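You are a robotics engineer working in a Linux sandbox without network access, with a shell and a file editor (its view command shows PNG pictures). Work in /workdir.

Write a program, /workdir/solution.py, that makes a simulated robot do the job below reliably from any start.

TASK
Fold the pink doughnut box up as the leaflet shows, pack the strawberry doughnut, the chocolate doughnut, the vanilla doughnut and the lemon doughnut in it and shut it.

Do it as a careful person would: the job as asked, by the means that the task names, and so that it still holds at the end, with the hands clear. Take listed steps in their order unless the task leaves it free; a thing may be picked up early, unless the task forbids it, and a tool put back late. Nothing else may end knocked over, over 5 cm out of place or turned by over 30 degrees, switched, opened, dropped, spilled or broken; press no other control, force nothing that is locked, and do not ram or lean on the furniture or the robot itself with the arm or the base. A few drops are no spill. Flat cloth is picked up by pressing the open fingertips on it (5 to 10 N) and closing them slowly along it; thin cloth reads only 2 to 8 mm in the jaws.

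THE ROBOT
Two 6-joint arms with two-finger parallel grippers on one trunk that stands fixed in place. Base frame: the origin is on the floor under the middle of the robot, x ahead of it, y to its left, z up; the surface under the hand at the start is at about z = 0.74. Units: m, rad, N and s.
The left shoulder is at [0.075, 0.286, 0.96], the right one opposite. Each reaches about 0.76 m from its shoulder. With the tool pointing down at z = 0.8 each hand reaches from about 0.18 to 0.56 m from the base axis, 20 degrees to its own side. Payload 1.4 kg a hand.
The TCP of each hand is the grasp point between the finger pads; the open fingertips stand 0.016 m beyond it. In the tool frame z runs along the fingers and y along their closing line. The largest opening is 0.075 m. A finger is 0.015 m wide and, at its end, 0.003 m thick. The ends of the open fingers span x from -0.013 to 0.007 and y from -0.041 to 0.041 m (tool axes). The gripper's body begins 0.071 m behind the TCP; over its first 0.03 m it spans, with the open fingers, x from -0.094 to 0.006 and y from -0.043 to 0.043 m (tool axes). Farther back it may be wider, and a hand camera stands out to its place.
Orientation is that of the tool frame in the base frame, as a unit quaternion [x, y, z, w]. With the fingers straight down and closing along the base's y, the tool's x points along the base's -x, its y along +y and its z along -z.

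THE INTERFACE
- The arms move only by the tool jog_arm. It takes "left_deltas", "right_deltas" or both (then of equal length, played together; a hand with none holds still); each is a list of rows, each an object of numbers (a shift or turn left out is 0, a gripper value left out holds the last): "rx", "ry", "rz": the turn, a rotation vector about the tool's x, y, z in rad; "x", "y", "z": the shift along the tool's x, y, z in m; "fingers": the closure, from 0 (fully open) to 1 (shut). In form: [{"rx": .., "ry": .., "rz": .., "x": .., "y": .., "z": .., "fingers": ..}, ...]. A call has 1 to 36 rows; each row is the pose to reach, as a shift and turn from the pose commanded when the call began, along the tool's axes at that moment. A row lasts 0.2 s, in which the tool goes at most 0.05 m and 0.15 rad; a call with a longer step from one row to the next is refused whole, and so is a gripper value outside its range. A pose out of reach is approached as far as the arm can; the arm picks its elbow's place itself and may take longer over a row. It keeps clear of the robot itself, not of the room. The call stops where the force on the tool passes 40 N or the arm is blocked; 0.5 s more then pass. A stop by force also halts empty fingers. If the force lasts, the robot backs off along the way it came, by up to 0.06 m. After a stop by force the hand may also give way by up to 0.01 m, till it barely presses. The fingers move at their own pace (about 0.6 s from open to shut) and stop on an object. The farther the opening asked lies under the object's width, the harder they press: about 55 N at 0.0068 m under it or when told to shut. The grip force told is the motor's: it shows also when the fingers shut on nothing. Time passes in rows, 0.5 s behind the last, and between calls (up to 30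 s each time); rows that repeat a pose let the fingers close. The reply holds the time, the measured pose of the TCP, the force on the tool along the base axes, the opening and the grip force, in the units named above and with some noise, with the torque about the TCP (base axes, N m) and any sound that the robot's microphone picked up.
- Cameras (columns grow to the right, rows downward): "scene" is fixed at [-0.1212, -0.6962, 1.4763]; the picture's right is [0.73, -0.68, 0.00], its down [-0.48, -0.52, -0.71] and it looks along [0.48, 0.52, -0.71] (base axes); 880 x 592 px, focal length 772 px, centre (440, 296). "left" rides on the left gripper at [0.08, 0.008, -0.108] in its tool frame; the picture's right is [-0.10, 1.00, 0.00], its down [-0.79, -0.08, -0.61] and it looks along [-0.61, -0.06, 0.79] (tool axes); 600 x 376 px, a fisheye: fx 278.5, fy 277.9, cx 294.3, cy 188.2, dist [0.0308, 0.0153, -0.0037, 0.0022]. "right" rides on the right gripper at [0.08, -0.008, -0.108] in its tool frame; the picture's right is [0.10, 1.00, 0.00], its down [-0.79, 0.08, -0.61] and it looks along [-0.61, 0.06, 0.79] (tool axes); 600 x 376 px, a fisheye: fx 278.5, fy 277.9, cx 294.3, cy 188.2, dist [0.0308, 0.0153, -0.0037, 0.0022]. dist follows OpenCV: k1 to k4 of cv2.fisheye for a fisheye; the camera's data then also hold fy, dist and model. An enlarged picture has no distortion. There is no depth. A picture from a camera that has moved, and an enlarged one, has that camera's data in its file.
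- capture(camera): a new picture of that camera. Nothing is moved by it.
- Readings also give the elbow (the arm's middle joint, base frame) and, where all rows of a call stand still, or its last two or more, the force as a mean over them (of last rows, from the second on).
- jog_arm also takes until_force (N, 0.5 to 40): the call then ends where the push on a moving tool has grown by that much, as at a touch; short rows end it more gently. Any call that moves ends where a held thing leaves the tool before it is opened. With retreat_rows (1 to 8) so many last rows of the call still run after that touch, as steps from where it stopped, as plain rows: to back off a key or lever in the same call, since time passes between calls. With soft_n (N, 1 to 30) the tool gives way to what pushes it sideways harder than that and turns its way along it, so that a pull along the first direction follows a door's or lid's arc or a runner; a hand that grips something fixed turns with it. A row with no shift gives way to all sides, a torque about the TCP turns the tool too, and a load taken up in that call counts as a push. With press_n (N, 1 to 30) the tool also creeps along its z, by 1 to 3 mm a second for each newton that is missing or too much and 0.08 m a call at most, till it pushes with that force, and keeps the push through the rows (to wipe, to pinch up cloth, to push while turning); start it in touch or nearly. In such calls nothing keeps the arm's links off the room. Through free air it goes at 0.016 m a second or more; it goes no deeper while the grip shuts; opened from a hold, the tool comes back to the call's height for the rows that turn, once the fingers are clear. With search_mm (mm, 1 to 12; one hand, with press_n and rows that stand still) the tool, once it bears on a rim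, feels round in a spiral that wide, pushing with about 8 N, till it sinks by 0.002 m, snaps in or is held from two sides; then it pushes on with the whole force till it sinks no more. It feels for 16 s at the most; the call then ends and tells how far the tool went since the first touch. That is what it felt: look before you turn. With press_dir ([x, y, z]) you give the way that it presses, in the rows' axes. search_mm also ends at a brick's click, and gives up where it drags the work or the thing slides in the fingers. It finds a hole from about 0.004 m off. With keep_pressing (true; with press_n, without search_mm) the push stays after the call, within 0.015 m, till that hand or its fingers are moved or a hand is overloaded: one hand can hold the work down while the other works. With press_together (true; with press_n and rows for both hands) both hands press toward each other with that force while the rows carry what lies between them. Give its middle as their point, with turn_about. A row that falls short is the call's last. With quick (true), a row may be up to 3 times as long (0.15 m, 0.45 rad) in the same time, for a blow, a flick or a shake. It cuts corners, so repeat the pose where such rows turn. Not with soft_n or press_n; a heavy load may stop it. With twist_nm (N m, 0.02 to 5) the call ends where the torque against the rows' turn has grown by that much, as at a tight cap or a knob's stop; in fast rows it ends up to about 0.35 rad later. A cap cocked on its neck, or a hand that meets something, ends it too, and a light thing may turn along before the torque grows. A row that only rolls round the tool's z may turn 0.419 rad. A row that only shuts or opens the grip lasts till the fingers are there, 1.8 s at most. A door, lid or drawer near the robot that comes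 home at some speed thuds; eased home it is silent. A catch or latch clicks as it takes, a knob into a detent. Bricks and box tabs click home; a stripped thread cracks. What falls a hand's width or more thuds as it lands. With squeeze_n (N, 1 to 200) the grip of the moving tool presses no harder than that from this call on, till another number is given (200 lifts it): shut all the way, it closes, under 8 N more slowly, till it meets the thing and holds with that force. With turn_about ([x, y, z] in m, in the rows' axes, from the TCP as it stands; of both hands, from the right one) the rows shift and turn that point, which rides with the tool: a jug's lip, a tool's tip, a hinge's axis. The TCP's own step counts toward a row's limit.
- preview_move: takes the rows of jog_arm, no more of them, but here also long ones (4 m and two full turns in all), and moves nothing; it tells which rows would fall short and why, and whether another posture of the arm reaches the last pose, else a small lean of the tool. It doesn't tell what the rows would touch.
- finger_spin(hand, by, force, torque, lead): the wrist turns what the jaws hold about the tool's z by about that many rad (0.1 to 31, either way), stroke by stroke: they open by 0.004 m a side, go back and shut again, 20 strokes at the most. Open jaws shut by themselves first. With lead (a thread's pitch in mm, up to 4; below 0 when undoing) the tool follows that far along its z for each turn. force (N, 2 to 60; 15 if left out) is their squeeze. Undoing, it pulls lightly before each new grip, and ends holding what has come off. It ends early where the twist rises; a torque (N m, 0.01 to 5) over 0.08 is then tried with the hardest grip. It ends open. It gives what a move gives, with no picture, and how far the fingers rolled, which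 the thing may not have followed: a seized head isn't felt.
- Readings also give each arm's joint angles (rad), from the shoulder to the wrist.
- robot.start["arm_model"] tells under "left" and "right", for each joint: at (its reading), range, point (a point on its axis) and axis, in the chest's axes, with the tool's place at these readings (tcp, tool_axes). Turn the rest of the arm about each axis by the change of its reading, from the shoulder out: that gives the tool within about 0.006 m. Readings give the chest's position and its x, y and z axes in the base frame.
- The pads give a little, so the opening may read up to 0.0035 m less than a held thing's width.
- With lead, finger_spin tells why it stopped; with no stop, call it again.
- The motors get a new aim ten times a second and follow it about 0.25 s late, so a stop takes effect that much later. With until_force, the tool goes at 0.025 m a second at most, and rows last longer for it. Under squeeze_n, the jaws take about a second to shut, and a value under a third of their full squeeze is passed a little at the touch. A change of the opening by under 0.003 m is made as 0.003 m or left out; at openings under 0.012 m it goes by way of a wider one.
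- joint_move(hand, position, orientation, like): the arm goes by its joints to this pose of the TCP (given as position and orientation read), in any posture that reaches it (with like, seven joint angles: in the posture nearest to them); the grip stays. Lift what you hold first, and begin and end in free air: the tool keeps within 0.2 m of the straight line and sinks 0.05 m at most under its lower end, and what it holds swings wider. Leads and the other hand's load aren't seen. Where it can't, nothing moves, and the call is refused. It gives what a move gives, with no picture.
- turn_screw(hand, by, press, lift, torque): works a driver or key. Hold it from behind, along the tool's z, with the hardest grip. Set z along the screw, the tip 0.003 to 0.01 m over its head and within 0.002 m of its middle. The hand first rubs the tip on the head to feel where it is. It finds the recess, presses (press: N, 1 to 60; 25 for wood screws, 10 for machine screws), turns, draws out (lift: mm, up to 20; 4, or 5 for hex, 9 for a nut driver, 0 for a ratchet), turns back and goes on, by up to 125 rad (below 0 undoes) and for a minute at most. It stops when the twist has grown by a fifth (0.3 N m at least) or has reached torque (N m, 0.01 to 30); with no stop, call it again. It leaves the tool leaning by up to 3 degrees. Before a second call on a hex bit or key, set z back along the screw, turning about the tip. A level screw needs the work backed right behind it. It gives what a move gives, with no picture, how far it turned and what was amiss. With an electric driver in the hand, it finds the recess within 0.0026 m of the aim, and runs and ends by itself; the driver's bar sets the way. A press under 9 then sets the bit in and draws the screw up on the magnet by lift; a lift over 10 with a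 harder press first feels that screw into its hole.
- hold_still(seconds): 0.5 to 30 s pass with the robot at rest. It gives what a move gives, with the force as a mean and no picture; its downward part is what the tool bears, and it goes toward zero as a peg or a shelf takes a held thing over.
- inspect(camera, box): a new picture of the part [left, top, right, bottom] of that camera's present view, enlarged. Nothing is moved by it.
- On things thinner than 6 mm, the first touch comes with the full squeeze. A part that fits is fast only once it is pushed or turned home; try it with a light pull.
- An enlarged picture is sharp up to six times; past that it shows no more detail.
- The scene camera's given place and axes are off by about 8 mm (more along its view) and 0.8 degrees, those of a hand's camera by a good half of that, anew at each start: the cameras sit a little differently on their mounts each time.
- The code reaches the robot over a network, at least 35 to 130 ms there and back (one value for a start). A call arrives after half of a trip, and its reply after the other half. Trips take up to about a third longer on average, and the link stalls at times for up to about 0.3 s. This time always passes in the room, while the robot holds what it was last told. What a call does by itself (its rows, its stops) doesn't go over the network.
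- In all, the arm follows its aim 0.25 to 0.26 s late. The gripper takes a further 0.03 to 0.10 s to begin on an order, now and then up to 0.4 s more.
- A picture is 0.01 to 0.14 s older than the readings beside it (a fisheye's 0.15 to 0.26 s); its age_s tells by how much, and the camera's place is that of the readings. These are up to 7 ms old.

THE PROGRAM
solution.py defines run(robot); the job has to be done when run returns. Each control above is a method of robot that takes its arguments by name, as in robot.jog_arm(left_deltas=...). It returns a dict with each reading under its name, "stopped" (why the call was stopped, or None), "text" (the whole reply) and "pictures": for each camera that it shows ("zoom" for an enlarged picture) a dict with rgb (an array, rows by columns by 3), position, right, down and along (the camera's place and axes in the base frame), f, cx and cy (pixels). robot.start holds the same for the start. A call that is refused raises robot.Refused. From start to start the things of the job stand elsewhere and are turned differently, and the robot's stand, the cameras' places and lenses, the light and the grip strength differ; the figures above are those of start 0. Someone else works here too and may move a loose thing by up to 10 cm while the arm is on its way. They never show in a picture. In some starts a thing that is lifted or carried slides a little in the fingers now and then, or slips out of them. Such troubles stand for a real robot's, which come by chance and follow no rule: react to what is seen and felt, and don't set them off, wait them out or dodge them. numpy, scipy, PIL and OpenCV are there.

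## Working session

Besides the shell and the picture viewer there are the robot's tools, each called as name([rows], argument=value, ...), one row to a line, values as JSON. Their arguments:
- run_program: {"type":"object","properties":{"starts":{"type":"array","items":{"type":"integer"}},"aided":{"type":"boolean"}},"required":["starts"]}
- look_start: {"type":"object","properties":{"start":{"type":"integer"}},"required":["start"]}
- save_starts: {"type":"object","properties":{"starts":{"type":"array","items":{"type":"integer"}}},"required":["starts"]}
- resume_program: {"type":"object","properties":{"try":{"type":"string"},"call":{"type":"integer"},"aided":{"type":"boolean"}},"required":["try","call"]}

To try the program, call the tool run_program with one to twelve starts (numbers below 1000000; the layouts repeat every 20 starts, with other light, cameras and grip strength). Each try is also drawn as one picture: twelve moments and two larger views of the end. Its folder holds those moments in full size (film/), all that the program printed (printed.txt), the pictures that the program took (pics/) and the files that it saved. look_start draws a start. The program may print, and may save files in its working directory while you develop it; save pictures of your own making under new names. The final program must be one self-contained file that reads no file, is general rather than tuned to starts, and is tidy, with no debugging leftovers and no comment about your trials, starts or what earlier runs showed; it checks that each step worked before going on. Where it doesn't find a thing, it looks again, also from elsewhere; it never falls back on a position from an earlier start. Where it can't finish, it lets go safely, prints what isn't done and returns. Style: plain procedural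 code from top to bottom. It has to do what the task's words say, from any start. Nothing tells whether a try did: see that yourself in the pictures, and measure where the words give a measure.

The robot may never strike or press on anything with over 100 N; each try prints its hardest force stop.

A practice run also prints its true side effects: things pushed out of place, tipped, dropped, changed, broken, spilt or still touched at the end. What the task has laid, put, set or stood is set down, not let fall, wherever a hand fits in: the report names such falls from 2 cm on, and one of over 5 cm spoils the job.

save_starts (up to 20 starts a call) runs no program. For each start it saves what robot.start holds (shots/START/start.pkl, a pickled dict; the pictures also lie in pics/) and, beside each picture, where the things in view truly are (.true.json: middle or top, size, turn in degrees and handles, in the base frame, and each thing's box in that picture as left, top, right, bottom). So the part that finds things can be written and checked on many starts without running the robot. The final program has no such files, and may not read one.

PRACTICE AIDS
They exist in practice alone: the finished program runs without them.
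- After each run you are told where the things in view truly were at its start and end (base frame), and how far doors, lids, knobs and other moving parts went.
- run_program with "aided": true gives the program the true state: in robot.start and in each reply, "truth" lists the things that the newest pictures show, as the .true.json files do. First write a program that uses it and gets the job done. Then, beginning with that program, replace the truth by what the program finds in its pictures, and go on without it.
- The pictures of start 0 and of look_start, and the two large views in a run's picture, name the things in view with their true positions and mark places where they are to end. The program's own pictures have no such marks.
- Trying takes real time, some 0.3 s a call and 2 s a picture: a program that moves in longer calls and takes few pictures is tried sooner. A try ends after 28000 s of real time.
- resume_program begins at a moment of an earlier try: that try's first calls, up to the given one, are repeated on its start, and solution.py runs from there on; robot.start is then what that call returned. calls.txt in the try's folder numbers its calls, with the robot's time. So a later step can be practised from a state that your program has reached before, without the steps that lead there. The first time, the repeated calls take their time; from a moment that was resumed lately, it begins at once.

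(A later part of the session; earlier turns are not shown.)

run_program(starts=[115,9,10], aided=true)

```text
start 115: the program ran to its end; ended at 1239 s after 858 calls; force stops 0; side effects: doughnut box lid is still touched; picture: runs/076_start115/film.png
truly, at the start (base frame, m): pink doughnut box middle [0.303, -0.067, 0.741], turned 160.0 degrees; strawberry doughnut middle [0.249, 0.295, 0.755], turned 175.0 degrees; pink doughnut box inside top [0.302, -0.069, 0.743], turned 160.0 degrees; chocolate doughnut middle [0.24, 0.21, 0.755], turned -115.0 degrees; vanilla doughnut middle [0.334, 0.287, 0.754], turned -45.0 degrees; lemon doughnut middle [0.326, 0.202, 0.755], turned 25.0 degrees; doughnut tray middle [0.287, 0.248, 0.745], turned -95.0 degrees; pink doughnut box right side middle [0.194, -0.028, 0.741], turned to 0.0 degrees (shut 90.0, open 0.0); pink doughnut box front wall middle [0.344, 0.047, 0.741], turned to -0.0 degrees (shut 90.0, open 0.0); pink doughnut box right front ear middle [0.235, 0.087, 0.741], turned to -0.0 degrees (shut 90.0, open 0.0); pink doughnut box wall top middle [0.353, 0.072, 0.741], turned to 0.0 degrees (shut 90.0, open 0.0); pink doughnut box back wall middle [0.262, -0.181, 0.741], turned to 0.0 degrees (shut 90.0, open 0.0); pink doughnut box inner wall middle [0.362, 0.098, 0.741], turned to 0.0 degrees (shut 90.0, open 0.0); pink doughnut box left side middle [0.412, -0.106, 0.741], turned to 0.0 degrees (shut 90.0, open 0.0); pink doughnut box right back ear middle [0.154, -0.141, 0.741], turned to 0.0 degrees (shut 90.0, open 0.0); pink doughnut box left front ear middle [0.453, 0.009, 0.741], turned to -0.0 degrees (shut 90.0, open 0.0)
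truly, at the end (base frame, m): pink doughnut box middle [0.347, -0.023, 0.741], turned 178.0 degrees; strawberry doughnut middle [0.314, 0.009, 0.754], turned 128.0 degrees; pink doughnut box inside top [0.347, -0.025, 0.743], turned 178.0 degrees; chocolate doughnut middle [0.394, 0.01, 0.754], turned -128.0 degrees; vanilla doughnut middle [0.394, -0.055, 0.753], turned -76.0 degrees; lemon doughnut middle [0.316, -0.061, 0.754], turned -62.0 degrees; pink doughnut box lid middle [0.343, -0.101, 0.864], turned to 58.3 degrees (shut 90.0, open 0.0); pink doughnut box right lid wing middle [0.257, -0.079, 0.858], turned to 89.5 degrees (shut 90.0, open 0.0); pink doughnut box wall top middle [0.351, 0.071, 0.79], turned to 78.7 degrees (shut 90.0, open 0.0); pink doughnut box left lid wing middle [0.431, -0.087, 0.858], turned to 88.9 degrees (shut 90.0, open 0.0); pink doughnut box back wall middle [0.342, -0.132, 0.762], turned to 59.5 degrees (shut 90.0, open 0.0); pink doughnut box front wall middle [0.351, 0.074, 0.766], turned to 89.5 degrees (shut 90.0, open 0.0); pink doughnut box lid flap middle [0.346, -0.039, 0.949], turned to 48.7 degrees (shut 90.0, open 0.0); pink doughnut box inner wall middle [0.351, 0.067, 0.767], turned to 100.3 degrees (shut 90.0, open 0.0); pink doughnut box right back ear middle [0.279, -0.114, 0.765], turned to 89.2 degrees (shut 90.0, open 0.0); pink doughnut box left back ear middle [0.407, -0.119, 0.765], turned to 88.8 degrees (shut 90.0, open 0.0)
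truly, parts that move: pink doughnut box right side turns from 90 (shut) to 0 (open) degrees: 0 at the start, 0 to 136.3 on the way, 91.4 at the end; pink doughnut box front wall turns from 90 (shut) to 0 (open) degrees: -0 at the start, -0.7 to 90.9 on the way, 89.5 at the end; pink doughnut box right front ear turns from 90 (shut) to 0 (open) degrees: -0 at the start, -2.6 to 154.1 on the way, 89.6 at the end; pink doughnut box wall top turns from 90 (shut) to 0 (open) degrees: 0 at the start, -0.4 to 84.3 on the way, 78.7 at the end; pink doughnut box back wall turns from 90 (shut) to 0 (open) degrees: 0 at the start, -0.8 to 90.6 on the way, 59.5 at the end; pink doughnut box inner wall turns from 90 (shut) to 0 (open) degrees: 0 at the start, 0 to 123.2 on the way, 100.3 at the end; pink doughnut box left side turns from 90 (shut) to 0 (open) degrees: 0 at the start, 0 to 142.6 on the way, 90.9 at the end; pink doughnut box right back ear turns from 90 (shut) to 0 (open) degrees: 0 at the start, -2.7 to 153.6 on the way, 89.2 at the end
near 0.86 62/71 flap 61/51 back 87/86 lid 73/72 far wing 90/87 [351.8 -42.7] -3.4 ([0.348, -0.047], -2.0)
1142 tucked [85.1, 74.0, 87.9, 89.6, 87.1] [-2.8 -6.3] 0 head pan, tilt: [0.3, 1.148]
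[ -0.3 -57.7  66.7] [  -7.3 -109.7   33.7] [ 0.5  1.3 -2.5] [ 1.3 74.6 83.7] [-0.2 -2.  -1.4]
1144 lowered [86.6, 81.2, 76.9, 89.6, 87.3] [-3.8 -7.3] 0 head pan, tilt: [0.3, 1.148]
[ -0.6 -48.5  61. ] [-3.4 80.1 62.5]
1148 in True [90.5, 86.1, 40.0, 89.6, 87.5] [-3.8 -7.3] 0 head pan, tilt: [0.3, 1.148]
[ -0.2 -43.9  53. ] [ -2.7 115.6  60.2]
1156 down [90.6, 87.0, 28.4, 89.6, 87.6] [-2.8 -6.3] 0 head pan, tilt: [0.3, 1.148]
1163 shut? lid flap back near 0.86 62/71 lid 47/58 far wing 90/88 back 70/60 flap 58/49 [352.4 -44. ] -2.8 ([0.349, -0.048], -3.0)
1170 lid back back near 0.88 87/109 94/116 flap 54/49 lid 54/55 far wing 90/88 [350.1 -42.2] -2.9 ([0.349, -0.048], -3.0)
1193 lid flap back near lid 0.84 63/71 back 86/83 lid 56/58 far back ear 90/124 flap 49/49 [354.8 -32.4] -3.4 ([0.349, -0.033], -3.0)
1203 lid flap back near 0.86 62/72 back 86/85 flap 49/49 lid 72/73 [353.6 -27.6] -4.3 ([0.348, -0.031], -3.0)
1206 lid flap back near 0.86 63/71 flap 49/49 back 86/86 lid 75/74 [353.2 -22.2] -4.4 ([0.348, -0.026], -3.0)
1214 tucked [85.3, 72.6, 86.7, 89.6, 89.0] [-7.2 -3.8] 0 head pan, tilt: [0.3, 1.148]
[  0.4 -51.2  69.1] [  -7.6 -103.    36. ] [ 1.1  1.7 -2.9] [-2.2 78.2 76.4] [-0.2 -2.  -0.4]
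1217 lowered [89.7, 75.6, 89.2, 89.5, 89.0] [-7.2 -3.8] 0 head pan, tilt: [0.3, 1.148]
[  1.1 -45.3  63.4] [-2.1 82.7 51.5]
1221 in True [89.4, 87.0, 40.5, 89.5, 89.0] [-7.2 -2.8] 0 head pan, tilt: [0.3, 1.148]
[  2.  -44.   53.4] [  1.4 115.3  63.6]
1228 down [90.6, 86.9, 29.2, 89.5, 89.0] [-7.2 -2.8] 0 head pan, tilt: [0.3, 1.148]
1236 shut? lid flap back near 0.86 63/71 lid 56/58 back 62/60 flap 49/49 [350.3 -20.2] -2.6 ([0.347, -0.023], -2.0)
1236 STEP 8 False ['?', '?', 89.2, 88.8, '?', '?', 89.5, 78.7, 100.3, 59.5, 58.3, 89.5, 88.9, 48.7] [-3.3 -2.8] 0 head pan, tilt: [0.3, 1.148]
ALERTS ['135 stopped in row 6 (right hand): the held thing left the tool; the comma', '490 stopped in row 2 (left hand): the held thing left the tool; the comman', '547 stopped in row 2 (left hand): the held thing left the tool; the comman', '567 stopped in row 3 (left hand): the held thing left the tool; the comman']
0:ok@11/17s/cpu5 1:ok@105/193s/cpu4 2:ok@179/346s/cpu5 3:ok@445/598s/cpu16 4:ok@476/644s/cpu1 5:ok@538/790s/cpu15 6:ok@572/837s/cpu2 7:ok@660/982s/cpu12 8:FAILED@858/1239s/cpu50

start 9: the program ran to its end; ended at 1069 s after 609 calls; force stops 0; side effects: none; picture: runs/076_start9/film.png
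truly, at the start (base frame, m): pink doughnut box middle [0.283, -0.228, 0.741], turned 178.0 degrees; strawberry doughnut middle [0.276, 0.14, 0.755], turned -180.0 degrees; pink doughnut box inside top [0.283, -0.23, 0.743], turned 178.0 degrees; chocolate doughnut middle [0.276, 0.055, 0.755], turned -110.0 degrees; vanilla doughnut middle [0.362, 0.141, 0.754], turned -40.0 degrees; lemon doughnut middle [0.362, 0.055, 0.755], turned 30.0 degrees; doughnut tray middle [0.319, 0.098, 0.745], turned -90.0 degrees; pink doughnut box left side middle [0.398, -0.232, 0.741], turned to 0.0 degrees (shut 90.0, open 0.0); pink doughnut box front wall middle [0.286, -0.108, 0.741], turned to -0.0 degrees (shut 90.0, open 0.0); pink doughnut box inner wall middle [0.288, -0.053, 0.741], turned to 0.0 degrees (shut 90.0, open 0.0); pink doughnut box left front ear middle [0.402, -0.11, 0.741], turned to -0.0 degrees (shut 90.0, open 0.0); pink doughnut box wall top middle [0.287, -0.08, 0.741], turned to 0.0 degrees (shut 90.0, open 0.0); pink doughnut box back wall middle [0.279, -0.349, 0.741], turned to 0.0 degrees (shut 90.0, open 0.0); pink doughnut box left back ear middle [0.394, -0.352, 0.741], turned to 0.0 degrees (shut 90.0, open 0.0); pink doughnut box right side middle [0.167, -0.225, 0.741], turned to 0.0 degrees (shut 90.0, open 0.0); doughnut box leaflet middle [0.592, -0.199, 0.873], turned -91.0 degrees
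truly, at the end (base frame, m): pink doughnut box middle [0.35, -0.114, 0.741], turned 178.0 degrees; pink doughnut box inside top [0.35, -0.115, 0.743], turned 178.0 degrees; doughnut tray middle [0.319, 0.098, 0.745], turned -90.0 degrees; pink doughnut box wall top middle [0.353, -0.02, 0.79], turned to 79.9 degrees (shut 90.0, open 0.0); pink doughnut box back wall middle [0.347, -0.211, 0.766], turned to 87.4 degrees (shut 90.0, open 0.0); pink doughnut box right back ear middle [0.283, -0.205, 0.766], turned to 89.4 degrees (shut 90.0, open 0.0); pink doughnut box front wall middle [0.353, -0.017, 0.766], turned to 89.5 degrees (shut 90.0, open 0.0); pink doughnut box inner wall middle [0.353, -0.024, 0.767], turned to 99.2 degrees (shut 90.0, open 0.0); pink doughnut box right front ear middle [0.29, -0.019, 0.766], turned to 89.6 degrees (shut 90.0, open 0.0); pink doughnut box lid flap middle [0.352, -0.028, 0.766], turned to 86.1 degrees (shut 90.0, open 0.0); pink doughnut box lid middle [0.35, -0.121, 0.788], turned to 93.6 degrees (shut 90.0, open 0.0); doughnut box leaflet middle [0.592, -0.199, 0.873], turned -91.0 degrees; pink doughnut box right lid wing middle [0.263, -0.115, 0.769], turned to 90.9 degrees (shut 90.0, open 0.0); pink doughnut box left lid wing middle [0.438, -0.12, 0.769], turned to 87.8 degrees (shut 90.0, open 0.0); pink doughnut box right side middle [0.258, -0.111, 0.766], turned to 89.5 degrees (shut 90.0, open 0.0); pink doughnut box left side middle [0.442, -0.116, 0.766], turned to 89.6 degrees (shut 90.0, open 0.0)
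truly, parts that move: pink doughnut box left side turns from 90 (shut) to 0 (open) degrees: 0 at the start, 0 to 142.6 on the way, 89.6 at the end; pink doughnut box front wall turns from 90 (shut) to 0 (open) degrees: -0 at the start, -0.7 to 91.1 on the way, 89.5 at the end; pink doughnut box inner wall turns from 90 (shut) to 0 (open) degrees: 0 at the start, 0 to 122.7 on the way, 99.2 at the end; pink doughnut box left front ear turns from 90 (shut) to 0 (open) degrees: -0 at the start, -13.7 to 153.1 on the way, 89.6 at the end; pink doughnut box wall top turns from 90 (shut) to 0 (open) degrees: 0 at the start, -1.7 to 84.9 on the way, 79.9 at the end; pink doughnut box back wall turns from 90 (shut) to 0 (open) degrees: 0 at the start, -0.8 to 90.6 on the way, 87.4 at the end; pink doughnut box left back ear turns from 90 (shut) to 0 (open) degrees: 0 at the start, -14 to 153.5 on the way, 89.4 at the end; pink doughnut box right side turns from 90 (shut) to 0 (open) degrees: 0 at the start, 0 to 136 on the way, 89.5 at the end
.0, -168.0]] [[275.0, 135.0]]
plan 3 [274.6 135.3] 0.0112 left [  0. 142. 168.]
951 gripped w 48.8 2.2 tip [-4.4  3.5  4.5] stra [ 1.4  4.1 15. ] 2
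955 over box near 0.94 top 77/80 inner 103/99 back 48/45 [ 351.2 -127.2] -1.2 ([0.351, -0.121], -1.0)
959 down w 48.8 1.7 tip [-0.9 -0.7  4.1] stra [ 5.   2.3 14. ] 2
963 left w 60.8 0.1 tip [ 0.9 -0.6 70.1] stra [ 5.7  3.  14. ] 2
survey [[385.0, -170.0], [312.0, -97.0], [389.0, -93.0], [314.0, -168.0]] []
969 STEP 7 True ['?', '?', 89.7, 89.8, '?', '?', 89.5, 79.9, '?', 45.2, 34.3, 91.3, 84.4, 78.5] [-0.8  6. ] 0
977 lid back back near 0.94 160/165 179/185 top 77/80 inner 103/99 lid 31/34 far wing 91/84 [ 352.1 -125.8] -1.2 ([0.351, -0.121], -1.0)
1000 lid flap back near lid 0.60 64/76 top 77/80 back 84/83 inner 103/99 lid 65/65 flap 81/78 far wing 90/87 [ 351.1 -131.4] -1.6 ([0.35, -0.116], -2.0)
1010 lid flap back wide 0.91 32/36 top 77/80 back 85/85 flap 81/78 inner 103/99 lid 71/71 [ 351.3 -123.2] -1.6 ([0.35, -0.116], -2.0)
1013 lid flap back near 0.90 63/70 flap 81/78 back 86/90 top 77/80 inner 103/99 lid 76/72 [ 351.3 -119.9] -1.1 ([0.35, -0.116], -2.0)
1022 tucked [87.0, 74.4, 108.8, 91.2, 87.1] [-1.3  4.9] 0
[ -0.5 -52.8  65.1] [  -8.8 -105.    32.7] [ 0.7  0.3 -2.3] [ 0.7 76.5 75.7] [ 0.  -2.4 -2. ]
1025 lowered [87.2, 90.9, 88.3, 90.9, '?'] [-1.3  4.9] 0
[ -0.1 -49.7  51.8] [-6.1 85.3 50.9]
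1030 in True [88.0, 94.0, 85.8, '?', '?'] [-1.3  5.9] 0
[ -0.  -47.2  48.4] [ -1.1 116.3  57.9]
1037 down [90.6, 91.5, 88.8, '?', '?'] [-1.3  5.9] 0
1044 shut? lid flap back near 0.90 63/70 top 77/80 back 87/87 flap 81/89 inner 103/99 lid 91/90 [ 355.  -122.4] -1.2 ([0.35, -0.114], -2.0)
1052 home [88.0, 93.7, 86.1, 90.9, 87.8] [-5.   8.4] 0
[-2.  55.6 47.3]
1056 shut? lid flap back near 0.90 63/70 top 77/80 back 88/87 inner 103/99 flap 81/86 lid 91/94 [ 355.5 -124.2] -1.2 ([0.35, -0.114], -2.0)
1056 STEP 8 True ['?', '?', 89.4, 89.4, 89.6, '?', 89.5, 79.9, 99.2, 87.4, 93.6, '?', '?', 86.1] [-5.5 10.2] 0
1068 END ['?', '?', 89.4, 89.4, 89.6, '?', 89.5, 79.9, 99.2, 87.4, 93.6, '?', '?', 86.1] [-5.5 10.2] 0
ALERTS ['458 stopped in row 4 (left hand): the held thing left the tool; the comman', '465 stopped in row 2 (left hand): the held thing left the tool; the comman', '480 stopped in row 3 (left hand): the held thing left the tool; the comman']
0:ok@8/15s/cpu4 1:ok@100/194s/cpu4 2:ok@170/347s/cpu4 3:ok@307/510s/cpu6 4:ok@338/562s/cpu6 5:ok@420/780s/cpu38 6:ok@454/830s/cpu2 7:ok@540/970s/cpu13 8:ok@603/1060s/cpu15

start 10: the program ran to its end; ended at 320 s after 229 calls; force stops 0; side effects: none; picture: runs/076_start10/film.png
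truly, at the start (base frame, m): pink doughnut box middle [0.305, -0.088, 0.741], turned 159.0 degrees; strawberry doughnut middle [0.348, 0.33, 0.755], turned 155.0 degrees; pink doughnut box inside top [0.304, -0.09, 0.743], turned 159.0 degrees; chocolate doughnut middle [0.311, 0.253, 0.755], turned -135.0 degrees; vanilla doughnut middle [0.425, 0.293, 0.754], turned -65.0 degrees; lemon doughnut middle [0.388, 0.216, 0.755], turned 5.0 degrees; doughnut tray middle [0.368, 0.273, 0.745], turned -115.0 degrees; pink doughnut box right side middle [0.197, -0.047, 0.741], turned to 0.0 degrees (shut 90.0, open 0.0); pink doughnut box front wall middle [0.349, 0.024, 0.741], turned to -0.0 degrees (shut 90.0, open 0.0); pink doughnut box right front ear middle [0.241, 0.068, 0.741], turned to -0.0 degrees (shut 90.0, open 0.0); pink doughnut box wall top middle [0.358, 0.05, 0.741], turned to 0.0 degrees (shut 90.0, open 0.0); pink doughnut box inner wall middle [0.368, 0.075, 0.741], turned to 0.0 degrees (shut 90.0, open 0.0); pink doughnut box back wall middle [0.261, -0.201, 0.741], turned to 0.0 degrees (shut 90.0, open 0.0); pink doughnut box left side middle [0.413, -0.13, 0.741], turned to -0.0 degrees (shut 90.0, open 0.0); pink doughnut box right back ear middle [0.154, -0.159, 0.741], turned to 0.0 degrees (shut 90.0, open 0.0); pink doughnut box left front ear middle [0.457, -0.016, 0.741], turned to -0.0 degrees (shut 90.0, open 0.0)
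truly, at the end (base frame, m): pink doughnut box middle [0.359, -0.17, 0.741], turned 175.0 degrees; strawberry doughnut middle [0.348, 0.33, 0.755], turned 155.0 degrees; pink doughnut box inside top [0.359, -0.171, 0.743], turned 175.0 degrees; chocolate doughnut middle [0.311, 0.253, 0.755], turned -135.0 degrees; vanilla doughnut middle [0.425, 0.293, 0.754], turned -65.0 degrees; lemon doughnut middle [0.388, 0.216, 0.755], turned 5.0 degrees; pink doughnut box right side middle [0.244, -0.16, 0.742], turned to 0.0 degrees (shut 90.0, open 0.0); pink doughnut box right back ear middle [0.234, -0.28, 0.742], turned to 0.5 degrees (shut 90.0, open 0.0); pink doughnut box right front ear middle [0.255, -0.038, 0.742], turned to 0.1 degrees (shut 90.0, open 0.0); pink doughnut box back wall middle [0.349, -0.29, 0.741], turned to 0.0 degrees (shut 90.0, open 0.0); pink doughnut box front wall middle [0.37, -0.049, 0.742], turned to 0.0 degrees (shut 90.0, open 0.0); pink doughnut box wall top middle [0.372, -0.022, 0.742], turned to -0.0 degrees (shut 90.0, open 0.0); pink doughnut box left side middle [0.453, -0.177, 0.765], turned to 83.1 degrees (shut 90.0, open 0.0); pink doughnut box inner wall middle [0.374, 0.005, 0.742], turned to -0.0 degrees (shut 90.0, open 0.0); pink doughnut box right lid wing middle [0.234, -0.399, 0.742], turned to 0.1 degrees (shut 90.0, open 0.0); doughnut tray middle [0.368, 0.273, 0.745], turned -115.0 degrees
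truly, parts that move: pink doughnut box right side turns from 90 (shut) to 0 (open) degrees: 0 at the start, 0 to 0.3 on the way, 0 at the end; pink doughnut box front wall turns from 90 (shut) to 0 (open) degrees: -0 at the start, -0 to 0.3 on the way, 0 at the end; pink doughnut box right front ear turns from 90 (shut) to 0 (open) degrees: -0 at the start, -0 to 0.2 on the way, 0.1 at the end; pink doughnut box wall top turns from 90 (shut) to 0 (open) degrees: 0 at the start, 0 to 0 on the way, -0 at the end; pink doughnut box inner wall turns from 90 (shut) to 0 (open) degrees: 0 at the start, 0 to 0 on the way, -0 at the end; pink doughnut box back wall turns from 90 (shut) to 0 (open) degrees: 0 at the start, -0.6 to 0.1 on the way, 0 at the end; pink doughnut box left side turns from 90 (shut) to 0 (open) degrees: -0 at the start, -0 to 142.4 on the way, 83.1 at the end; pink doughnut box right back ear turns from 90 (shut) to 0 (open) degrees: 0 at the start, 0 to 0.6 on the way, 0.5 at the end
's body; short by 0.008 m and 0.035 rad)"]
194 hover near 0.99  [ 359.7 -171. ] -3.9 ([0.362, -0.177], -4.0)
TEXT ["rightm can: row 2 (row 2: the arm would meet the robot's body; short by 0.014 m and 0.052 rad)"]
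204 hover near 0.97  [ 360.9 -171.2] -4.2 ([0.363, -0.177], -4.0)
TEXT ["rightm can: row 2 (row 2: the arm would meet the robot's body; short by 0.018 m and 0.07 rad)"]
214 hover near 0.97  [ 360.1 -170.6] -4.2 ([0.363, -0.176], -4.0)
TEXT ["rightm can: row 2 (row 2: the arm would meet the robot's body; short by 0.017 m and 0.07 rad)"]
224 hover near 0.97  [ 359.9 -169.9] -4.4 ([0.362, -0.175], -4.0)
TEXT ["rightm can: row 2 (row 2: the arm would meet the robot's body; short by 0.021 m and 0.07 rad)"]
235 hover near 0.96  [ 359.6 -169.4] -4.4 ([0.362, -0.174], -4.0)
TEXT ["rightm can: row 2 (row 2: the arm would meet the robot's body; short by 0.017 m and 0.07 rad)"]
245 hover near 0.96  [ 358.7 -167.5] -4.2 ([0.361, -0.174], -4.0)
TEXT ["rightm can: row 2 (row 2: the arm would meet the robot's body; short by 0.021 m and 0.07 rad)"]
255 hover near 0.97  [ 358.1 -167.2] -4.3 ([0.361, -0.173], -4.0)
TEXT ["rightm can: row 2 (row 2: the arm would meet the robot's body; short by 0.022 m and 0.087 rad)"]
265 hover near 0.97  [ 357.8 -166.9] -4.4 ([0.361, -0.173], -4.0)
TEXT ["rightm can: row 2 (row 2: the arm would meet the robot's body; short by 0.019 m and 0.07 rad)"]
280 hover near 0.98  [ 358.8 -167.1] -4.8 ([0.361, -0.172], -4.0)
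TEXT ["rightm can: row 2 (row 2: the arm would meet the robot's body; short by 0.012 m and 0.035 rad)"]
290 hover near 0.98  [ 359.6 -165.6] -4.6 ([0.362, -0.172], -5.0)
TEXT ["rightm can: row 2 (row 2: the arm would meet the robot's body; short by 0.019 m and 0.07 rad)"]
300 hover near 0.98  [ 358.5 -164.9] -4.7 ([0.361, -0.171], -5.0)
TEXT ["rightm can: row 2 (row 2: the arm would meet the robot's body; short by 0.021 m and 0.07 rad)"]
310 hover near 0.98  [ 358.2 -164.1] -4.8 ([0.361, -0.17], -5.0)
TEXT ["rightm can: row 2 (row 2: the arm would meet the robot's body; short by 0.022 m and 0.087 rad)"]
319 STEP 1 False [0.0, 83.1, 0.5, '?', 0.1, '?', 0.0, -0.0, -0.0, 0.0, '?', 0.1, '?', '?'] [ 0.8 -5.9] 0
ALERTS ['100 short', '110 short', '120 short', '130 short', '140 short', '151 short', '161 short', '171 short', '185 short', '200 short', '210 short', '220 short', '230 short', '241 short', '251 short', '261 short', '271 short', '286 short', '296 short', '306 short', '316 short']
0:ok@11/18s/cpu5 1:FAILED@229/320s/cpu9
```

```bash
cd /workdir; grep -n "STEP 5" runs/076_start115/printed.txt | cut -c1-200; awk '/STEP 4/{f=1} f' runs/076_start115/printed.txt | sed 's/head pan.*//' | grep -v "^plan\|^survey\|gripped\| down w\| left w\|over box" | cut -c1-170 | head -120
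```

```text
210:783 STEP 5 True [88.9, 88.9, 89.8, 89.9, 89.9, 89.9, 90.5, 80.9, 99.7, '?', '?', 90.0, '?', '?'] [-0.2 -5. ] 0 head pan, tilt: [0.3, 1.148]
642 STEP 4 True [89.0, 89.0, '?', '?', 89.9, 89.9, 90.5, 82.9, 97.7, '?', 36.0, 0.2, '?', 1.3] [ 0.9 -3. ] 0 
far wing [0.34, -0.099, 0.004] (-1, 0, 0) -0.0341165095747577 125.0
647 far wing lid near 0.84 60/63 83/86 inner 102/98 top 78/83 far wing -0/0 lid 34/36 [341.5 -98.3] 0.2 ([0.341, -0.102], 1.0)
664 rolled w 1.9 58.2 [-15.9 -58.1  21.9] [2.5, 0.8, 0.2] 123.6 [-0.5 -3.7] 1
674 lid back far wing near 0.99 81/81 37/37 inner 102/98 top 78/83 lid 33/35 far wing 71/72 [341.6 -98.1] 0.3 ([0.341, -0.103], 1.0)
far wing [0.33, -0.098, -0.3] (-1, 20, 0) 77.18579185434817 153.0
682 lid back  near 0.90 60/61 inner 102/98 top 77/82 lid 32/35 [325.8 -94.9] -17.5 ([0.325, -0.1], -17.0)
687 far wing lid near 0.90 60/61 inner 102/98 top 78/82 far wing 71/72 lid 33/35 [325.8 -95.1] -17.4 ([0.325, -0.1], -17.0)
701 rolled w 1.9 58.1 [-26.8 -58.9  11.5] [0.4, 2.5, 1.7] 151.3 [-0.8 -6.9] 1
711 lid back far wing near 0.99 87/88 40/41 inner 102/98 top 77/82 lid 35/37 far wing 89/89 [327.  -97.7] -16.5 ([0.326, -0.102], -16.0)
near wing [0.345, -0.098, -0.17] (-1, 28, -15) 29.93498374851102 156.0
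718 lid back  near 0.87 65/66 inner 102/99 top 77/81 lid 34/36 [339.3 -95.2] -11.9 ([0.339, -0.1], -11.0)
725 near wing lid near 0.87 65/66 inner 102/99 top 77/81 near wing -0/0 lid 34/36 [338.8 -95.5] -11.9 ([0.339, -0.1], -11.0)
742 rolled w 1.9 57.6 [-28.   55.1 -31. ] [-2.3, 1.8, -1.1] 153.5 [ 0.2 -5.5] 1
752 lid back near wing near 0.92 146/153 88/92 inner 102/99 top 77/81 near wing 90/90 [340.7 -97.8] -12.4 ([0.338, -0.102], -11.0)
flap [0.345, -0.098, 0.0] (1, 15, np.float64(-30.591642538996048)) -1.621448445492819 132.42523677030047
758 lid back  near 0.91 169/176 top 77/81 lid 21/26 [345.6 -92. ] -0.1 ([0.343, -0.097], 1.0)
761 flap lid near 0.91 169/176 top 77/81 flap -1/-1 lid 23/26 [345.3 -91. ] 0.2 ([0.343, -0.097], 1.0)
776 rolled w 2.3 57.6 [-34.8   8.3 -85.3] [-0.5, -2.3, 2.3] 125.2 [-2.3 -8. ] 1
783 lid back flap near lid 0.95 155/160 47/47 top 77/81 back 21/20 [343.2 -95. ] 0.3 ([0.343, -0.1], 1.0)
783 STEP 5 True [88.9, 88.9, 89.8, 89.9, 89.9, 89.9, 90.5, 80.9, 99.7, '?', '?', 90.0, '?', '?'] [-0.2 -5. ] 0 
795 lid back  near 0.94 149/152 top 77/80 [356. -93.] 0.3 ([0.354, -0.098], 1.0)
800 behind near 0.94 149/152 top 77/80 lid 23/26 [356.1 -92.8] 0.2 ([0.354, -0.098], 1.0)
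802 tipped [90.0, '?', 25.5, 72.9] [-2.1 -5.2] 0 
808 under [90.0, 35.9, 45.2, '?'] [-2.1 -5.2] 0 
[  -0.2 -146.2    5.5]
813 level [90.5, 49.2, 39.2, '?'] [-2.1 -5.2] 0 
[   1.7 -128.    20.6]
823 up [90.5, 90.1, 24.9, '?'] [-2.1 -5.2] 0 
[   0.9 -100.3   33.7] [ 0.1  4.2 -1.1]
828 rest [90.5, 44.6, 34.8, '?'] [-2.1 -5.2] 0 
833 lid back back near 0.95 215/218 239/245 top 77/81 lid 34/35 [357.  -92.4] 0.2 ([0.355, -0.098], 1.0)
836 STEP 6 True [88.9, 88.9, '?', '?', 89.6, 89.6, 89.5, 78.8, 100.2, '?', 34.8, 90.0, '?', 72.7] [-3.  -5.6] 0 
980 STEP 7 True ['?', '?', '?', '?', 89.6, '?', 89.5, 78.8, 100.2, 43.9, 34.8, 90.0, 89.0, 72.7] [-0.9 -2.8] 0 
988 lid back back near 0.92 192/197 225/243 lid 34/35 [356.6 -90.9] 0.4 ([0.356, -0.097], 1.0)
1010 lid flap back near 0.82 45/55 back 85/83 flap 74/73 lid 66/66 [356.  -87.1] -0.4 ([0.354, -0.09], 0.0)
1014 lid flap back near 0.86 72/77 back 86/88 flap 74/73 lid 71/69 [351.5 -78.2] -1.1 ([0.353, -0.088], 0.0)
1017 lid flap back near 0.83 64/73 flap 74/73 back 87/90 lid 75/70 [352.  -70.7] -1.7 ([0.348, -0.081], -1.0)
1026 tucked [88.9, 71.8, 82.1, 89.9, '?'] [ -4.  -10.3] 0 
[ -0.8 -54.9  66.6] [  -8.1 -106.9   33.8] [-0.3  0.7 -2.4] [-1.8 78.2 77.5] [ 0.  -1.1 -1.2]
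1028 lowered [90.5, 77.9, 77.4, 89.9, '?'] [-4.  -9.3] 0 
[ -0.4 -49.3  60.2] [-1.  81.4 60.5]
1033 in False [90.6, 77.9, 76.9, 89.9, '?'] [-3.  -7.3] 0 
[  0.4 -45.1  60.2] [ -0.5 116.1  59.4]
1038 lid flap back near 0.64 50/60 back 84/85 lid 70/68 flap 71/59 [351.8 -80.6] -2.6 ([0.349, -0.075], -1.0)
1043 lid flap back near 0.91 49/54 back 86/85 flap 72/59 lid 72/71 [351.8 -77.9] -2.3 ([0.349, -0.075], -1.0)
1045 lid flap back near 0.90 69/75 back 87/87 flap 72/59 lid 74/73 [353.  -68.3] -2.4 ([0.349, -0.075], -1.0)
1053 tucked [85.4, 75.8, 86.8, 89.8, '?'] [-4.  -9.7] 0 
[ -2.6 -58.6  65.6] [ -10.5 -110.7   33. ] [-0.3  0.6 -2.5] [ 2.2 71.1 82.2] [ 0.8 -2.2 -1.8]
1056 lowered [87.2, 81.6, 72.8, 89.8, '?'] [-4.  -9.7] 0 
[ -4.  -50.1  59.9] [ 0.6 76.3 67.1]
1060 in True [90.5, 85.6, 44.8, 89.8, '?'] [-4.  -9.7] 0 
[ -3.7 -45.2  53.6] [ -0.4 114.7  58.6]
1068 down [90.6, 87.0, 27.9, 89.8, '?'] [-4.  -8.7] 0 
1075 shut? lid flap back near 0.90 69/75 lid 49/58 back 67/62 flap 70/50 [352.3 -71.6] -1.9 ([0.35, -0.076], -2.0)
1082 lid back back near lid 0.92 98/110 104/116 flap 62/50 lid 53/54 [350.2 -70.2] -1.8 ([0.35, -0.076], -2.0)
1110 lid flap back near lid 0.79 31/39 back 85/82 lid 55/57 near back ear 90/130 flap 61/50 [353. -66.] -2.1 ([0.351, -0.06], -1.0)
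1131 lid flap back near 0.91 66/73 back 86/85 flap 61/50 lid 71/72 [349.9 -52.7] -2.7 ([0.35, -0.058], -2.0)
1133 lid flap back near 0.86 62/71 flap 61/51 back 87/86 lid 73/72 far wing 90/87 [351.8 -42.7] -3.4 ([0.348, -0.047], -2.0)
1142 tucked [85.1, 74.0, 87.9, 89.6, 87.1] [-2.8 -6.3] 0 
[ -0.3 -57.7  66.7] [  -7.3 -109.7   33.7] [ 0.5  1.3 -2.5] [ 1.3 74.6 83.7] [-0.2 -2.  -1.4]
1144 lowered [86.6, 81.2, 76.9, 89.6, 87.3] [-3.8 -7.3] 0 
[ -0.6 -48.5  61. ] [-3.4 80.1 62.5]
1148 in True [90.5, 86.1, 40.0, 89.6, 87.5] [-3.8 -7.3] 0 
[ -0.2 -43.9  53. ] [ -2.7 115.6  60.2]
1156 down [90.6, 87.0, 28.4, 89.6, 87.6] [-2.8 -6.3] 0 
1163 shut? lid flap back near 0.86 62/71 lid 47/58 far wing 90/88 back 70/60 flap 58/49 [352.4 -44. ] -2.8 ([0.349, -0.048], -3.0)
1170 lid back back near 0.88 87/109 94/116 flap 54/49 lid 54/55 far wing 90/88 [350.1 -42.2] -2.9 ([0.349, -0.048], -3.0)
1193 lid flap back near lid 0.84 63/71 back 86/83 lid 56/58 far back ear 90/124 flap 49/49 [354.8 -32.4] -3.4 ([0.349, -0.033], -3.0)
1203 lid flap back near 0.86 62/72 back 86/85 flap 49/49 lid 72/73 [353.6 -27.6] -4.3 ([0.348, -0.031], -3.0)
1206 lid flap back near 0.86 63/71 flap 49/49 back 86/86 lid 75/74 [353.2 -22.2] -4.4 ([0.348, -0.026], -3.0)
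1214 tucked [85.3, 72.6, 86.7, 89.6, 89.0] [-7.2 -3.8] 0 
[  0.4 -51.2  69.1] [  -7.6 -103.    36. ] [ 1.1  1.7 -2.9] [-2.2 78.2 76.4] [-0.2 -2.  -0.4]
1217 lowered [89.7, 75.6, 89.2, 89.5, 89.0] [-7.2 -3.8] 0 
[  1.1 -45.3  63.4] [-2.1 82.7 51.5]
1221 in True [89.4, 87.0, 40.5, 89.5, 89.0] [-7.2 -2.8] 0 
[  2.  -44.   53.4] [  1.4 115.3  63.6]
1228 down [90.6, 86.9, 29.2, 89.5, 89.0] [-7.2 -2.8] 0 
1236 shut? lid flap back near 0.86 63/71 lid 56/58 back 62/60 flap 49/49 [350.3 -20.2] -2.6 ([0.347, -0.023], -2.0)
1236 STEP 8 False ['?', '?', 89.2, 88.8, '?', '?', 89.5, 78.7, 100.3, 59.5, 58.3, 89.5, 88.9, 48.7] [-3.3 -2.8] 0 
ALERTS ['135 stopped in row 6 (right hand): the held thing left the tool; the comma', '490 stopped in row 2 (left hand): the held thing left the tool; the comman', '547 s
0:ok@11/17s/cpu5 1:ok@105/193s/cpu4 2:ok@179/346s/cpu5 3:ok@445/598s/cpu16 4:ok@476/644s/cpu1 5:ok@538/790s/cpu15 6:ok@572/837s/cpu2 7:ok@660/982s/cpu12 8:FAILED@858/1239
```

```bash
cd /workdir && head -30 runs/076_start10/printed.txt | cut -c1-190; cat src/f_fold.py
```

```text
9 cal right 0 {0.075} near 0.99  [302.7 -81.3] -21.2 ([0.305, -0.088], -21.0)
14 cal right 1 {0.075} near 0.96  [302.4 -81.2] -21.3 ([0.305, -0.088], -21.0)
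17 cal right 2 {0.075, 0.0} near 0.99  [302.4 -81.3] -21.3 ([0.305, -0.088], -21.0)
17 STEP 0 True [0.0, -0.0, 0.0, 0.0, '?', -0.0, -0.0, 0.0, '?', 0.0, 0.0, '?', 0.0, '?'] [ 2.6 -6.7] 0
22 hover near 0.97  [301.7 -80.3] -21.2 ([0.305, -0.088], -21.0)
29 shut w 44.5 10.1 [20.4  2.4 -2.5] [4.5, -1.5, 22.3] 0.1 [ 0.3 -7.7] 0
31 turned 44 w 43.5 12.9 [16.5  3.3 17. ] [1.1, -1.0, 18.6] 42.5 [-0.7 -6.7] 0
36 held w 43.5 13.1 [16.5  3.2 17.1] [1.8, -1.1, 19.8] 42.6 [-0.7 -6.7] 0
40 hover near 0.98  [298.3 -79.9] -20.9 ([0.301, -0.087], -21.0)
47 shut w 44.2 11.6 [16.6  0.5 -2.1] [5.9, -2.7, 23.0] 21.9 [-1.3 -6.1] 1
49 turned 44 w 41.6 0.9 [10.1  2.3 16.7] [-1.0, -1.7, 19.5] 66.6 [-2.3 -5.1] 1
54 held w 41.6 0.8 [10.2  2.3 16.6] [-1.1, -2.4, 20.3] 66.6 [-2.3 -5.1] 1
58 hover near 0.98  [292.5 -77.6] -20.5 ([0.295, -0.085], -20.0)
64 clamped w 2.2 57.6 [-0.5 -1.2 20.1] [5.5, 1.1, -0.3] 69.3 [-4.5 -4.4] 1
76 over 53 w 2.6 58.2 [-17.9   2.3  14.8] [-1.3, 1.6, 9.2] 140.7 [ 1.  -3.7] -0
91 hover near 0.97  [ 363.8 -176.3] -4.1 ([0.366, -0.185], -4.0)
94 hover near 0.98  [ 362.6 -177.9] -3.9 ([0.366, -0.185], -4.0)
TEXT ["rightm can: row 2 (row 2: the arm would meet the robot's body; short by 0.006 m and 0.017 rad)"]
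104 hover near 0.98  [ 363.1 -178.1] -4.0 ([0.366, -0.184], -4.0)
TEXT ["rightm can: row 2 (row 2: the arm would meet the robot's body; short by 0.008 m and 0.035 rad)"]
114 hover near 0.98  [ 363.3 -177.7] -3.8 ([0.366, -0.184], -4.0)
TEXT ["rightm can: row 2 (row 2: the arm would meet the robot's body; short by 0.013 m and 0.052 rad)"]
124 hover near 0.99  [ 362.3 -176.9] -4.1 ([0.365, -0.183], -4.0)
TEXT ["rightm can: row 2 (row 2: the arm would meet the robot's body; short by 0.015 m and 0.052 rad)"]
134 hover near 0.98  [ 361.4 -176.2] -4.1 ([0.364, -0.182], -4.0)
TEXT ["rightm can: row 2 (row 2: the arm would meet the robot's body; short by 0.015 m and 0.052 rad)"]
145 hover near 0.97  [ 360.7 -175.2] -4.0 ([0.364, -0.181], -4.0)
TEXT ["rightm can: row 2 (row 2: the arm would meet the robot's body; short by 0.016 m and 0.07 rad)"]
155 hover near 0.97  [ 361.  -174.6] -4.1 ([0.364, -0.18], -4.0)
TEXT ["rightm can: row 2 (row 2: the arm would meet the robot's body; short by 0.015 m and 0.052 rad)"]


# ---------------------------------------------------------------- folding a panel that lies on the table
# A crease keeps only a part of the angle at which it is held for some seconds, so each fold goes well past its mark.

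CREASE_TIME, CREASE_TORQUE = 5.0, 0.22


def kept(degrees):
    """The angle to which a crease springs back from this one."""
    return max(0.0, 0.68 * (degrees - 17))


def panel_length(name):
    """How far the middle of a panel's free edge lies from its crease."""
    return {"side": 0.0474, "inner": 0.0449, "flap": 0.0392}[name.split()[-1]]


def straddle_pose(H, side, inner, width, tilt, height=CARD / 2):
    """Jaws across the crease of frame H, the inner pad's tip so far out from it, the hand's top tilted inward."""
    R = folded(tilt)[:3, :3]
    return H @ tool_pose((inner, 0, height) + R[:, 0] * width / 2, -R[:, 2], (0, side, 0))


def straddle_push(H, down, inward, arm=0.0, lift=0.0):
    """A push down at `arm` inward of the fingertips' middle, one inward, and a torque that folds."""
    return np.r_[-down * UP - inward * H[:3, 0], -(arm * down + lift) * H[:3, 1]]


def about_crease(H, T, degrees):
    return H @ folded(degrees) @ inverse(H) @ T


def present_side(S, H):
    """Which way along the crease the right hand's camera stands."""
    return 1 if true_tool(S, "right")[:3, 0] @ H[:3, 1] > 0 else -1


def best_side(S, H):
    """Which way along the crease the hand's camera has to stand for the arm to be at ease."""
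    def ease(side):
        poses = [straddle_pose(H, side, 0, 0.05, tilt) for tilt in (0, 20, 35)]
        room = min(min(readings_for(S, "right", T)[1], 0.3 + 10 * body_gap(S, "right", T)) for T in poses)
        return min(room, 0.3) + 0.05 * (side == present_side(S, H))
    return max((1, -1), key=ease)


def widest_turn(S, H, T, most, push):
    """How far, up to `most`, the right hand can turn about the crease while it pushes."""
    for degrees in np.arange(most, 20, -2):
        q, room = readings_for(S, "right", about_crease(H, T, degrees))
        if room > 0.04 and room_at(q + push_torques("right", q, push) / STIFFNESS) > 0.03:
            return degrees
    return 20.0


def hover_at(S, name):
    """Bring the right hand over a crease and look at it from there."""
    for _ in range(3):
        H = crease_frame(S, name)
        there = travel(S, "right", straddle_pose(H, best_side(S, H), -0.02, 0.07, 0, 0.065), 0.07, height=0.065)
        box_may_have_moved(S, 0.003)
        seen = look(S, "right")
        compare(S, 'hover')  #dev
        if not seen:
            look(S, "scene")
        elif there and np.linalg.norm(crease_frame(S, name)[:3, 3] - H[:3, 3]) < 0.015:
            return True
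    return False


def land(S, T, width):
    """Set the right hand's fingertips down lightly."""
    return (glide(S, "right", shifted(T, 0.012 * UP), width)
            and follow(S, "right", between(true_tool(S, "right"), T, 2) + [T], pushes=[0 * UP, 0 * UP, -5 * UP]))


def bite(S, name, most):
    """Press one fingertip into the crease, close the other on the panel's edge, and turn both about the crease."""
    H, angle = crease_frame(S, name), degrees_of(S, name)
    side, flat = present_side(S, H), angle < 6
    H = H @ frame(p=(0, 0.02 * side * (name == "inner"), 0))
    edge = apply(folded(angle), (panel_length(name), 0, -CARD / 2))[0]
    inner, tilt, share = (0.001, -3.6, 0.7) if flat else (-0.001, -2.0, 1.0)
    width = edge - inner
    if not (land(S, straddle_pose(H, side, inner - 0.008, width + 0.012, 0.85 * tilt), width + 0.012)
            and follow(S, "right", [straddle_pose(H, side, inner - 0.002, width, tilt)] * 3,
                       (width + 0.006, width), pushes=[-5 * UP] * 3, rest=0)):
        return withdraw(S, "right")
    middle = tip_of(inverse(H) @ true_tool(S, "right"))[0]
    H = H @ frame(p=(middle + S["width"]["right"] / 2 - edge - 0.001, 0, 0))
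    T = straddle_pose(H, side, inner, width, tilt)
    pressing = [straddle_push(H, down, inward, share * width / 2) for down, inward in ((12, 0), (28, 0), (28, 6))]
    if follow(S, "right", [T] * 6, [width] * 4 + [width - 0.004], pushes=pressing + pressing[-1:] * 3, rest=0):
        trace(S, 'shut', name)  #dev
        turns = np.linspace(0, widest_turn(S, H, T, most, -20 * UP), 7)[1:]
        pushes = [straddle_push(H, 28 - d / 5, 6 - d / 8, width / 2 * np.cos(np.radians(d)), CREASE_TORQUE) for d in turns]
        if follow(S, "right", [about_crease(H, T, d) for d in turns], pushes=pushes, rest=0):
            trace(S, 'turned %.0f' % turns[-1], name)  #dev
            wait(S, CREASE_TIME - 1)
            trace(S, 'held', name)  #dev
        expect_crease(S, name, kept(angle + turns[-1]), 10)
    withdraw(S, "right", width + np.array([-0.004, -0.004, 0.003, 0.009, 0.015]))


def raise_edge(S, name, degrees, most=44):
    """Bite till the panel stays at least so far up."""
    for _ in range(7):
        if not hover_at(S, name):
            return False
        if degrees_of(S, name) >= degrees:
            return True
        if name == "near side" and S["x"][BOX_AT] < 0.345:
            return False
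        bite(S, name, most)
    return False


def clamp(S, name):
    """Close the jaws on the faces of a panel that stands part way up, well clear of its crease."""
    H, angle = crease_frame(S, name), degrees_of(S, name)
    side, tilt = present_side(S, H), -np.clip(54 - angle, 0, 18)
    poses, widths = [], []
    for degrees, play in [(angle, 0.009)] + [(d, 0.0) for d in np.linspace(angle, 90 + tilt, 4)]:
        inner, edge = apply(folded(degrees), [(0.02, 0, CARD / 2), (panel_length(name), 0, -CARD / 2)])
        widths.append((edge - inner) @ folded(tilt)[:3, 0] + 2 * play)
        poses.append(straddle_pose(H, side, inner[0] - play, widths[-1], tilt, inner[2]))
    done = (glide(S, "right", poses[0] @ frame(p=(0, 0, -0.03)), widths[0], rest=0) and glide(S, "right", poses[0])
            and follow(S, "right", poses[1:], widths[1:-1] + [0.0], rest=4))
    trace(S, 'clamped', name)  #dev
    return done and 0.0012 < S["width"]["right"] < 0.005


def note_held_box(S, name):
    """The upright panel lies between the jaws: move the estimate of the box there."""
    H = crease_frame(S, name)
    T = inverse(H) @ true_tool(S, "right")
    tip = tip_of(T)
    S["x"][BOX_AT:BOX_AT + 2] += (tip[0] - tip[2] * T[0, 2] / T[2, 2]) * H[:2, 0]
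    box_may_have_moved(S, 0.003)


def sliding(T, end):
    """Frames that lead slowly from T to the end."""
    v = untwist(inverse(T) @ end)
    return between(T, end, int(max(np.linalg.norm(v[:3]) / 0.012, np.linalg.norm(v[3:]) / 0.04)) + 2)


def note_box_moved(S, motion):
    B = motion @ box_frame(S)
    S["x"][BOX_AT:BOX_AT + 3] = B[0, 3], B[1, 3], np.arctan2(B[1, 0], B[0, 0])
    box_may_have_moved(S, 0.004)


def tilt_at(S, H):
    """How far the right hand's top leans inward over the crease of frame H."""
    return np.degrees(np.arcsin(true_tool(S, "right")[:3, 2] @ H[:3, 0]))


def drag_box(S, name, goal):
    """Slide the box, held by a side, to this place and turn; the hand leans inward, away from what stands around."""
    H, T = crease_frame(S, name), true_tool(S, "right")
    follow(S, "right", [about_crease(H, T, d) for d in np.linspace(0, 10 - tilt_at(S, H), 6)[1:]], pushes=[-3 * UP] * 5)
    T = true_tool(S, "right")
    poses = sliding(T, on_table(*goal) @ inverse(box_frame(S)) @ T)
    if follow(S, "right", poses, pushes=[-3 * UP] * len(poses), rest=2):
        lead(S, "right", poses[-1:] * 4, 0.0, most=6)
    note_box_moved(S, true_tool(S, "right") @ inverse(T))


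def overfold_side(S, name):
    """Turn the held side far inward, let its crease set, and bring it back upright."""
    H = crease_frame(S, name)
    held = inverse(H) @ true_tool(S, "right")
    T = straddle_pose(H, np.sign(held[1, 0]), -CARD / 2, CARD, 0, np.clip(tip_of(held)[2], 0.017, 0.025))
    push = straddle_push(H, 3, 0, lift=CREASE_TORQUE)
    turns = np.linspace(tilt_at(S, H), widest_turn(S, H, T, 53, push), 11)
    if follow(S, "right", [about_crease(H, T, d) for d in turns], pushes=[push] * 11):
        trace(S, 'over %.0f' % turns[-1], name)  #dev
        wait(S, CREASE_TIME + 2)
    expect_crease(S, name, kept(88 + tilt_at(S, H)), 6)
    follow(S, "right", [about_crease(H, T, d) for d in np.linspace(0.9 * tilt_at(S, H), -4, 9)])


def fold_side(S, name, goal):
    """Fold a side up, and use it as the handle by which the box is brought to the goal."""
    for attempt in range(6):
        if not raise_edge(S, name, 33):
            return False
        stands = degrees_of(S, name) > 76 - 1.5 * attempt
        if stands and np.linalg.norm(S["x"][BOX_AT:BOX_AT + 2] - goal[:2]) < 0.012 + 0.002 * attempt:
            return True
        if clamp(S, name):
            note_held_box(S, name)
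            drag_box(S, name, goal)
            if not stands:
                overfold_side(S, name)
            note_held_box(S, name)
            follow(S, "right", [true_tool(S, "right")] * 2, (0.01, 0.02), rest=0)
            withdraw(S, "right")
        else:
            expect_crease(S, name, degrees_of(S, name) + 5, 10)
            withdraw(S, "right", 0.05)
    return False


def fold_sides(S):
    """Fold both sides up, and bring the blank square before the robot and clear of the tray.
    A blank that lies near is first pushed off by its far side, turned a little to spare what stands behind it."""
    y = min(-0.18, S["tray"][:, 1].min() - 0.234)
    for _ in range(3):
        x = S["x"][BOX_AT]
        plan = [("far side", (0.368, y, -0.08)), ("near side", (0.36, y, -0.02))]
        if x >= 0.355:
            plan = [(name, (min(x, 0.37), y, 0.0)) for name in ("near side", "far side")]
        if all(fold_side(S, name, goal) for name, goal in plan):
            return True
    return False
```

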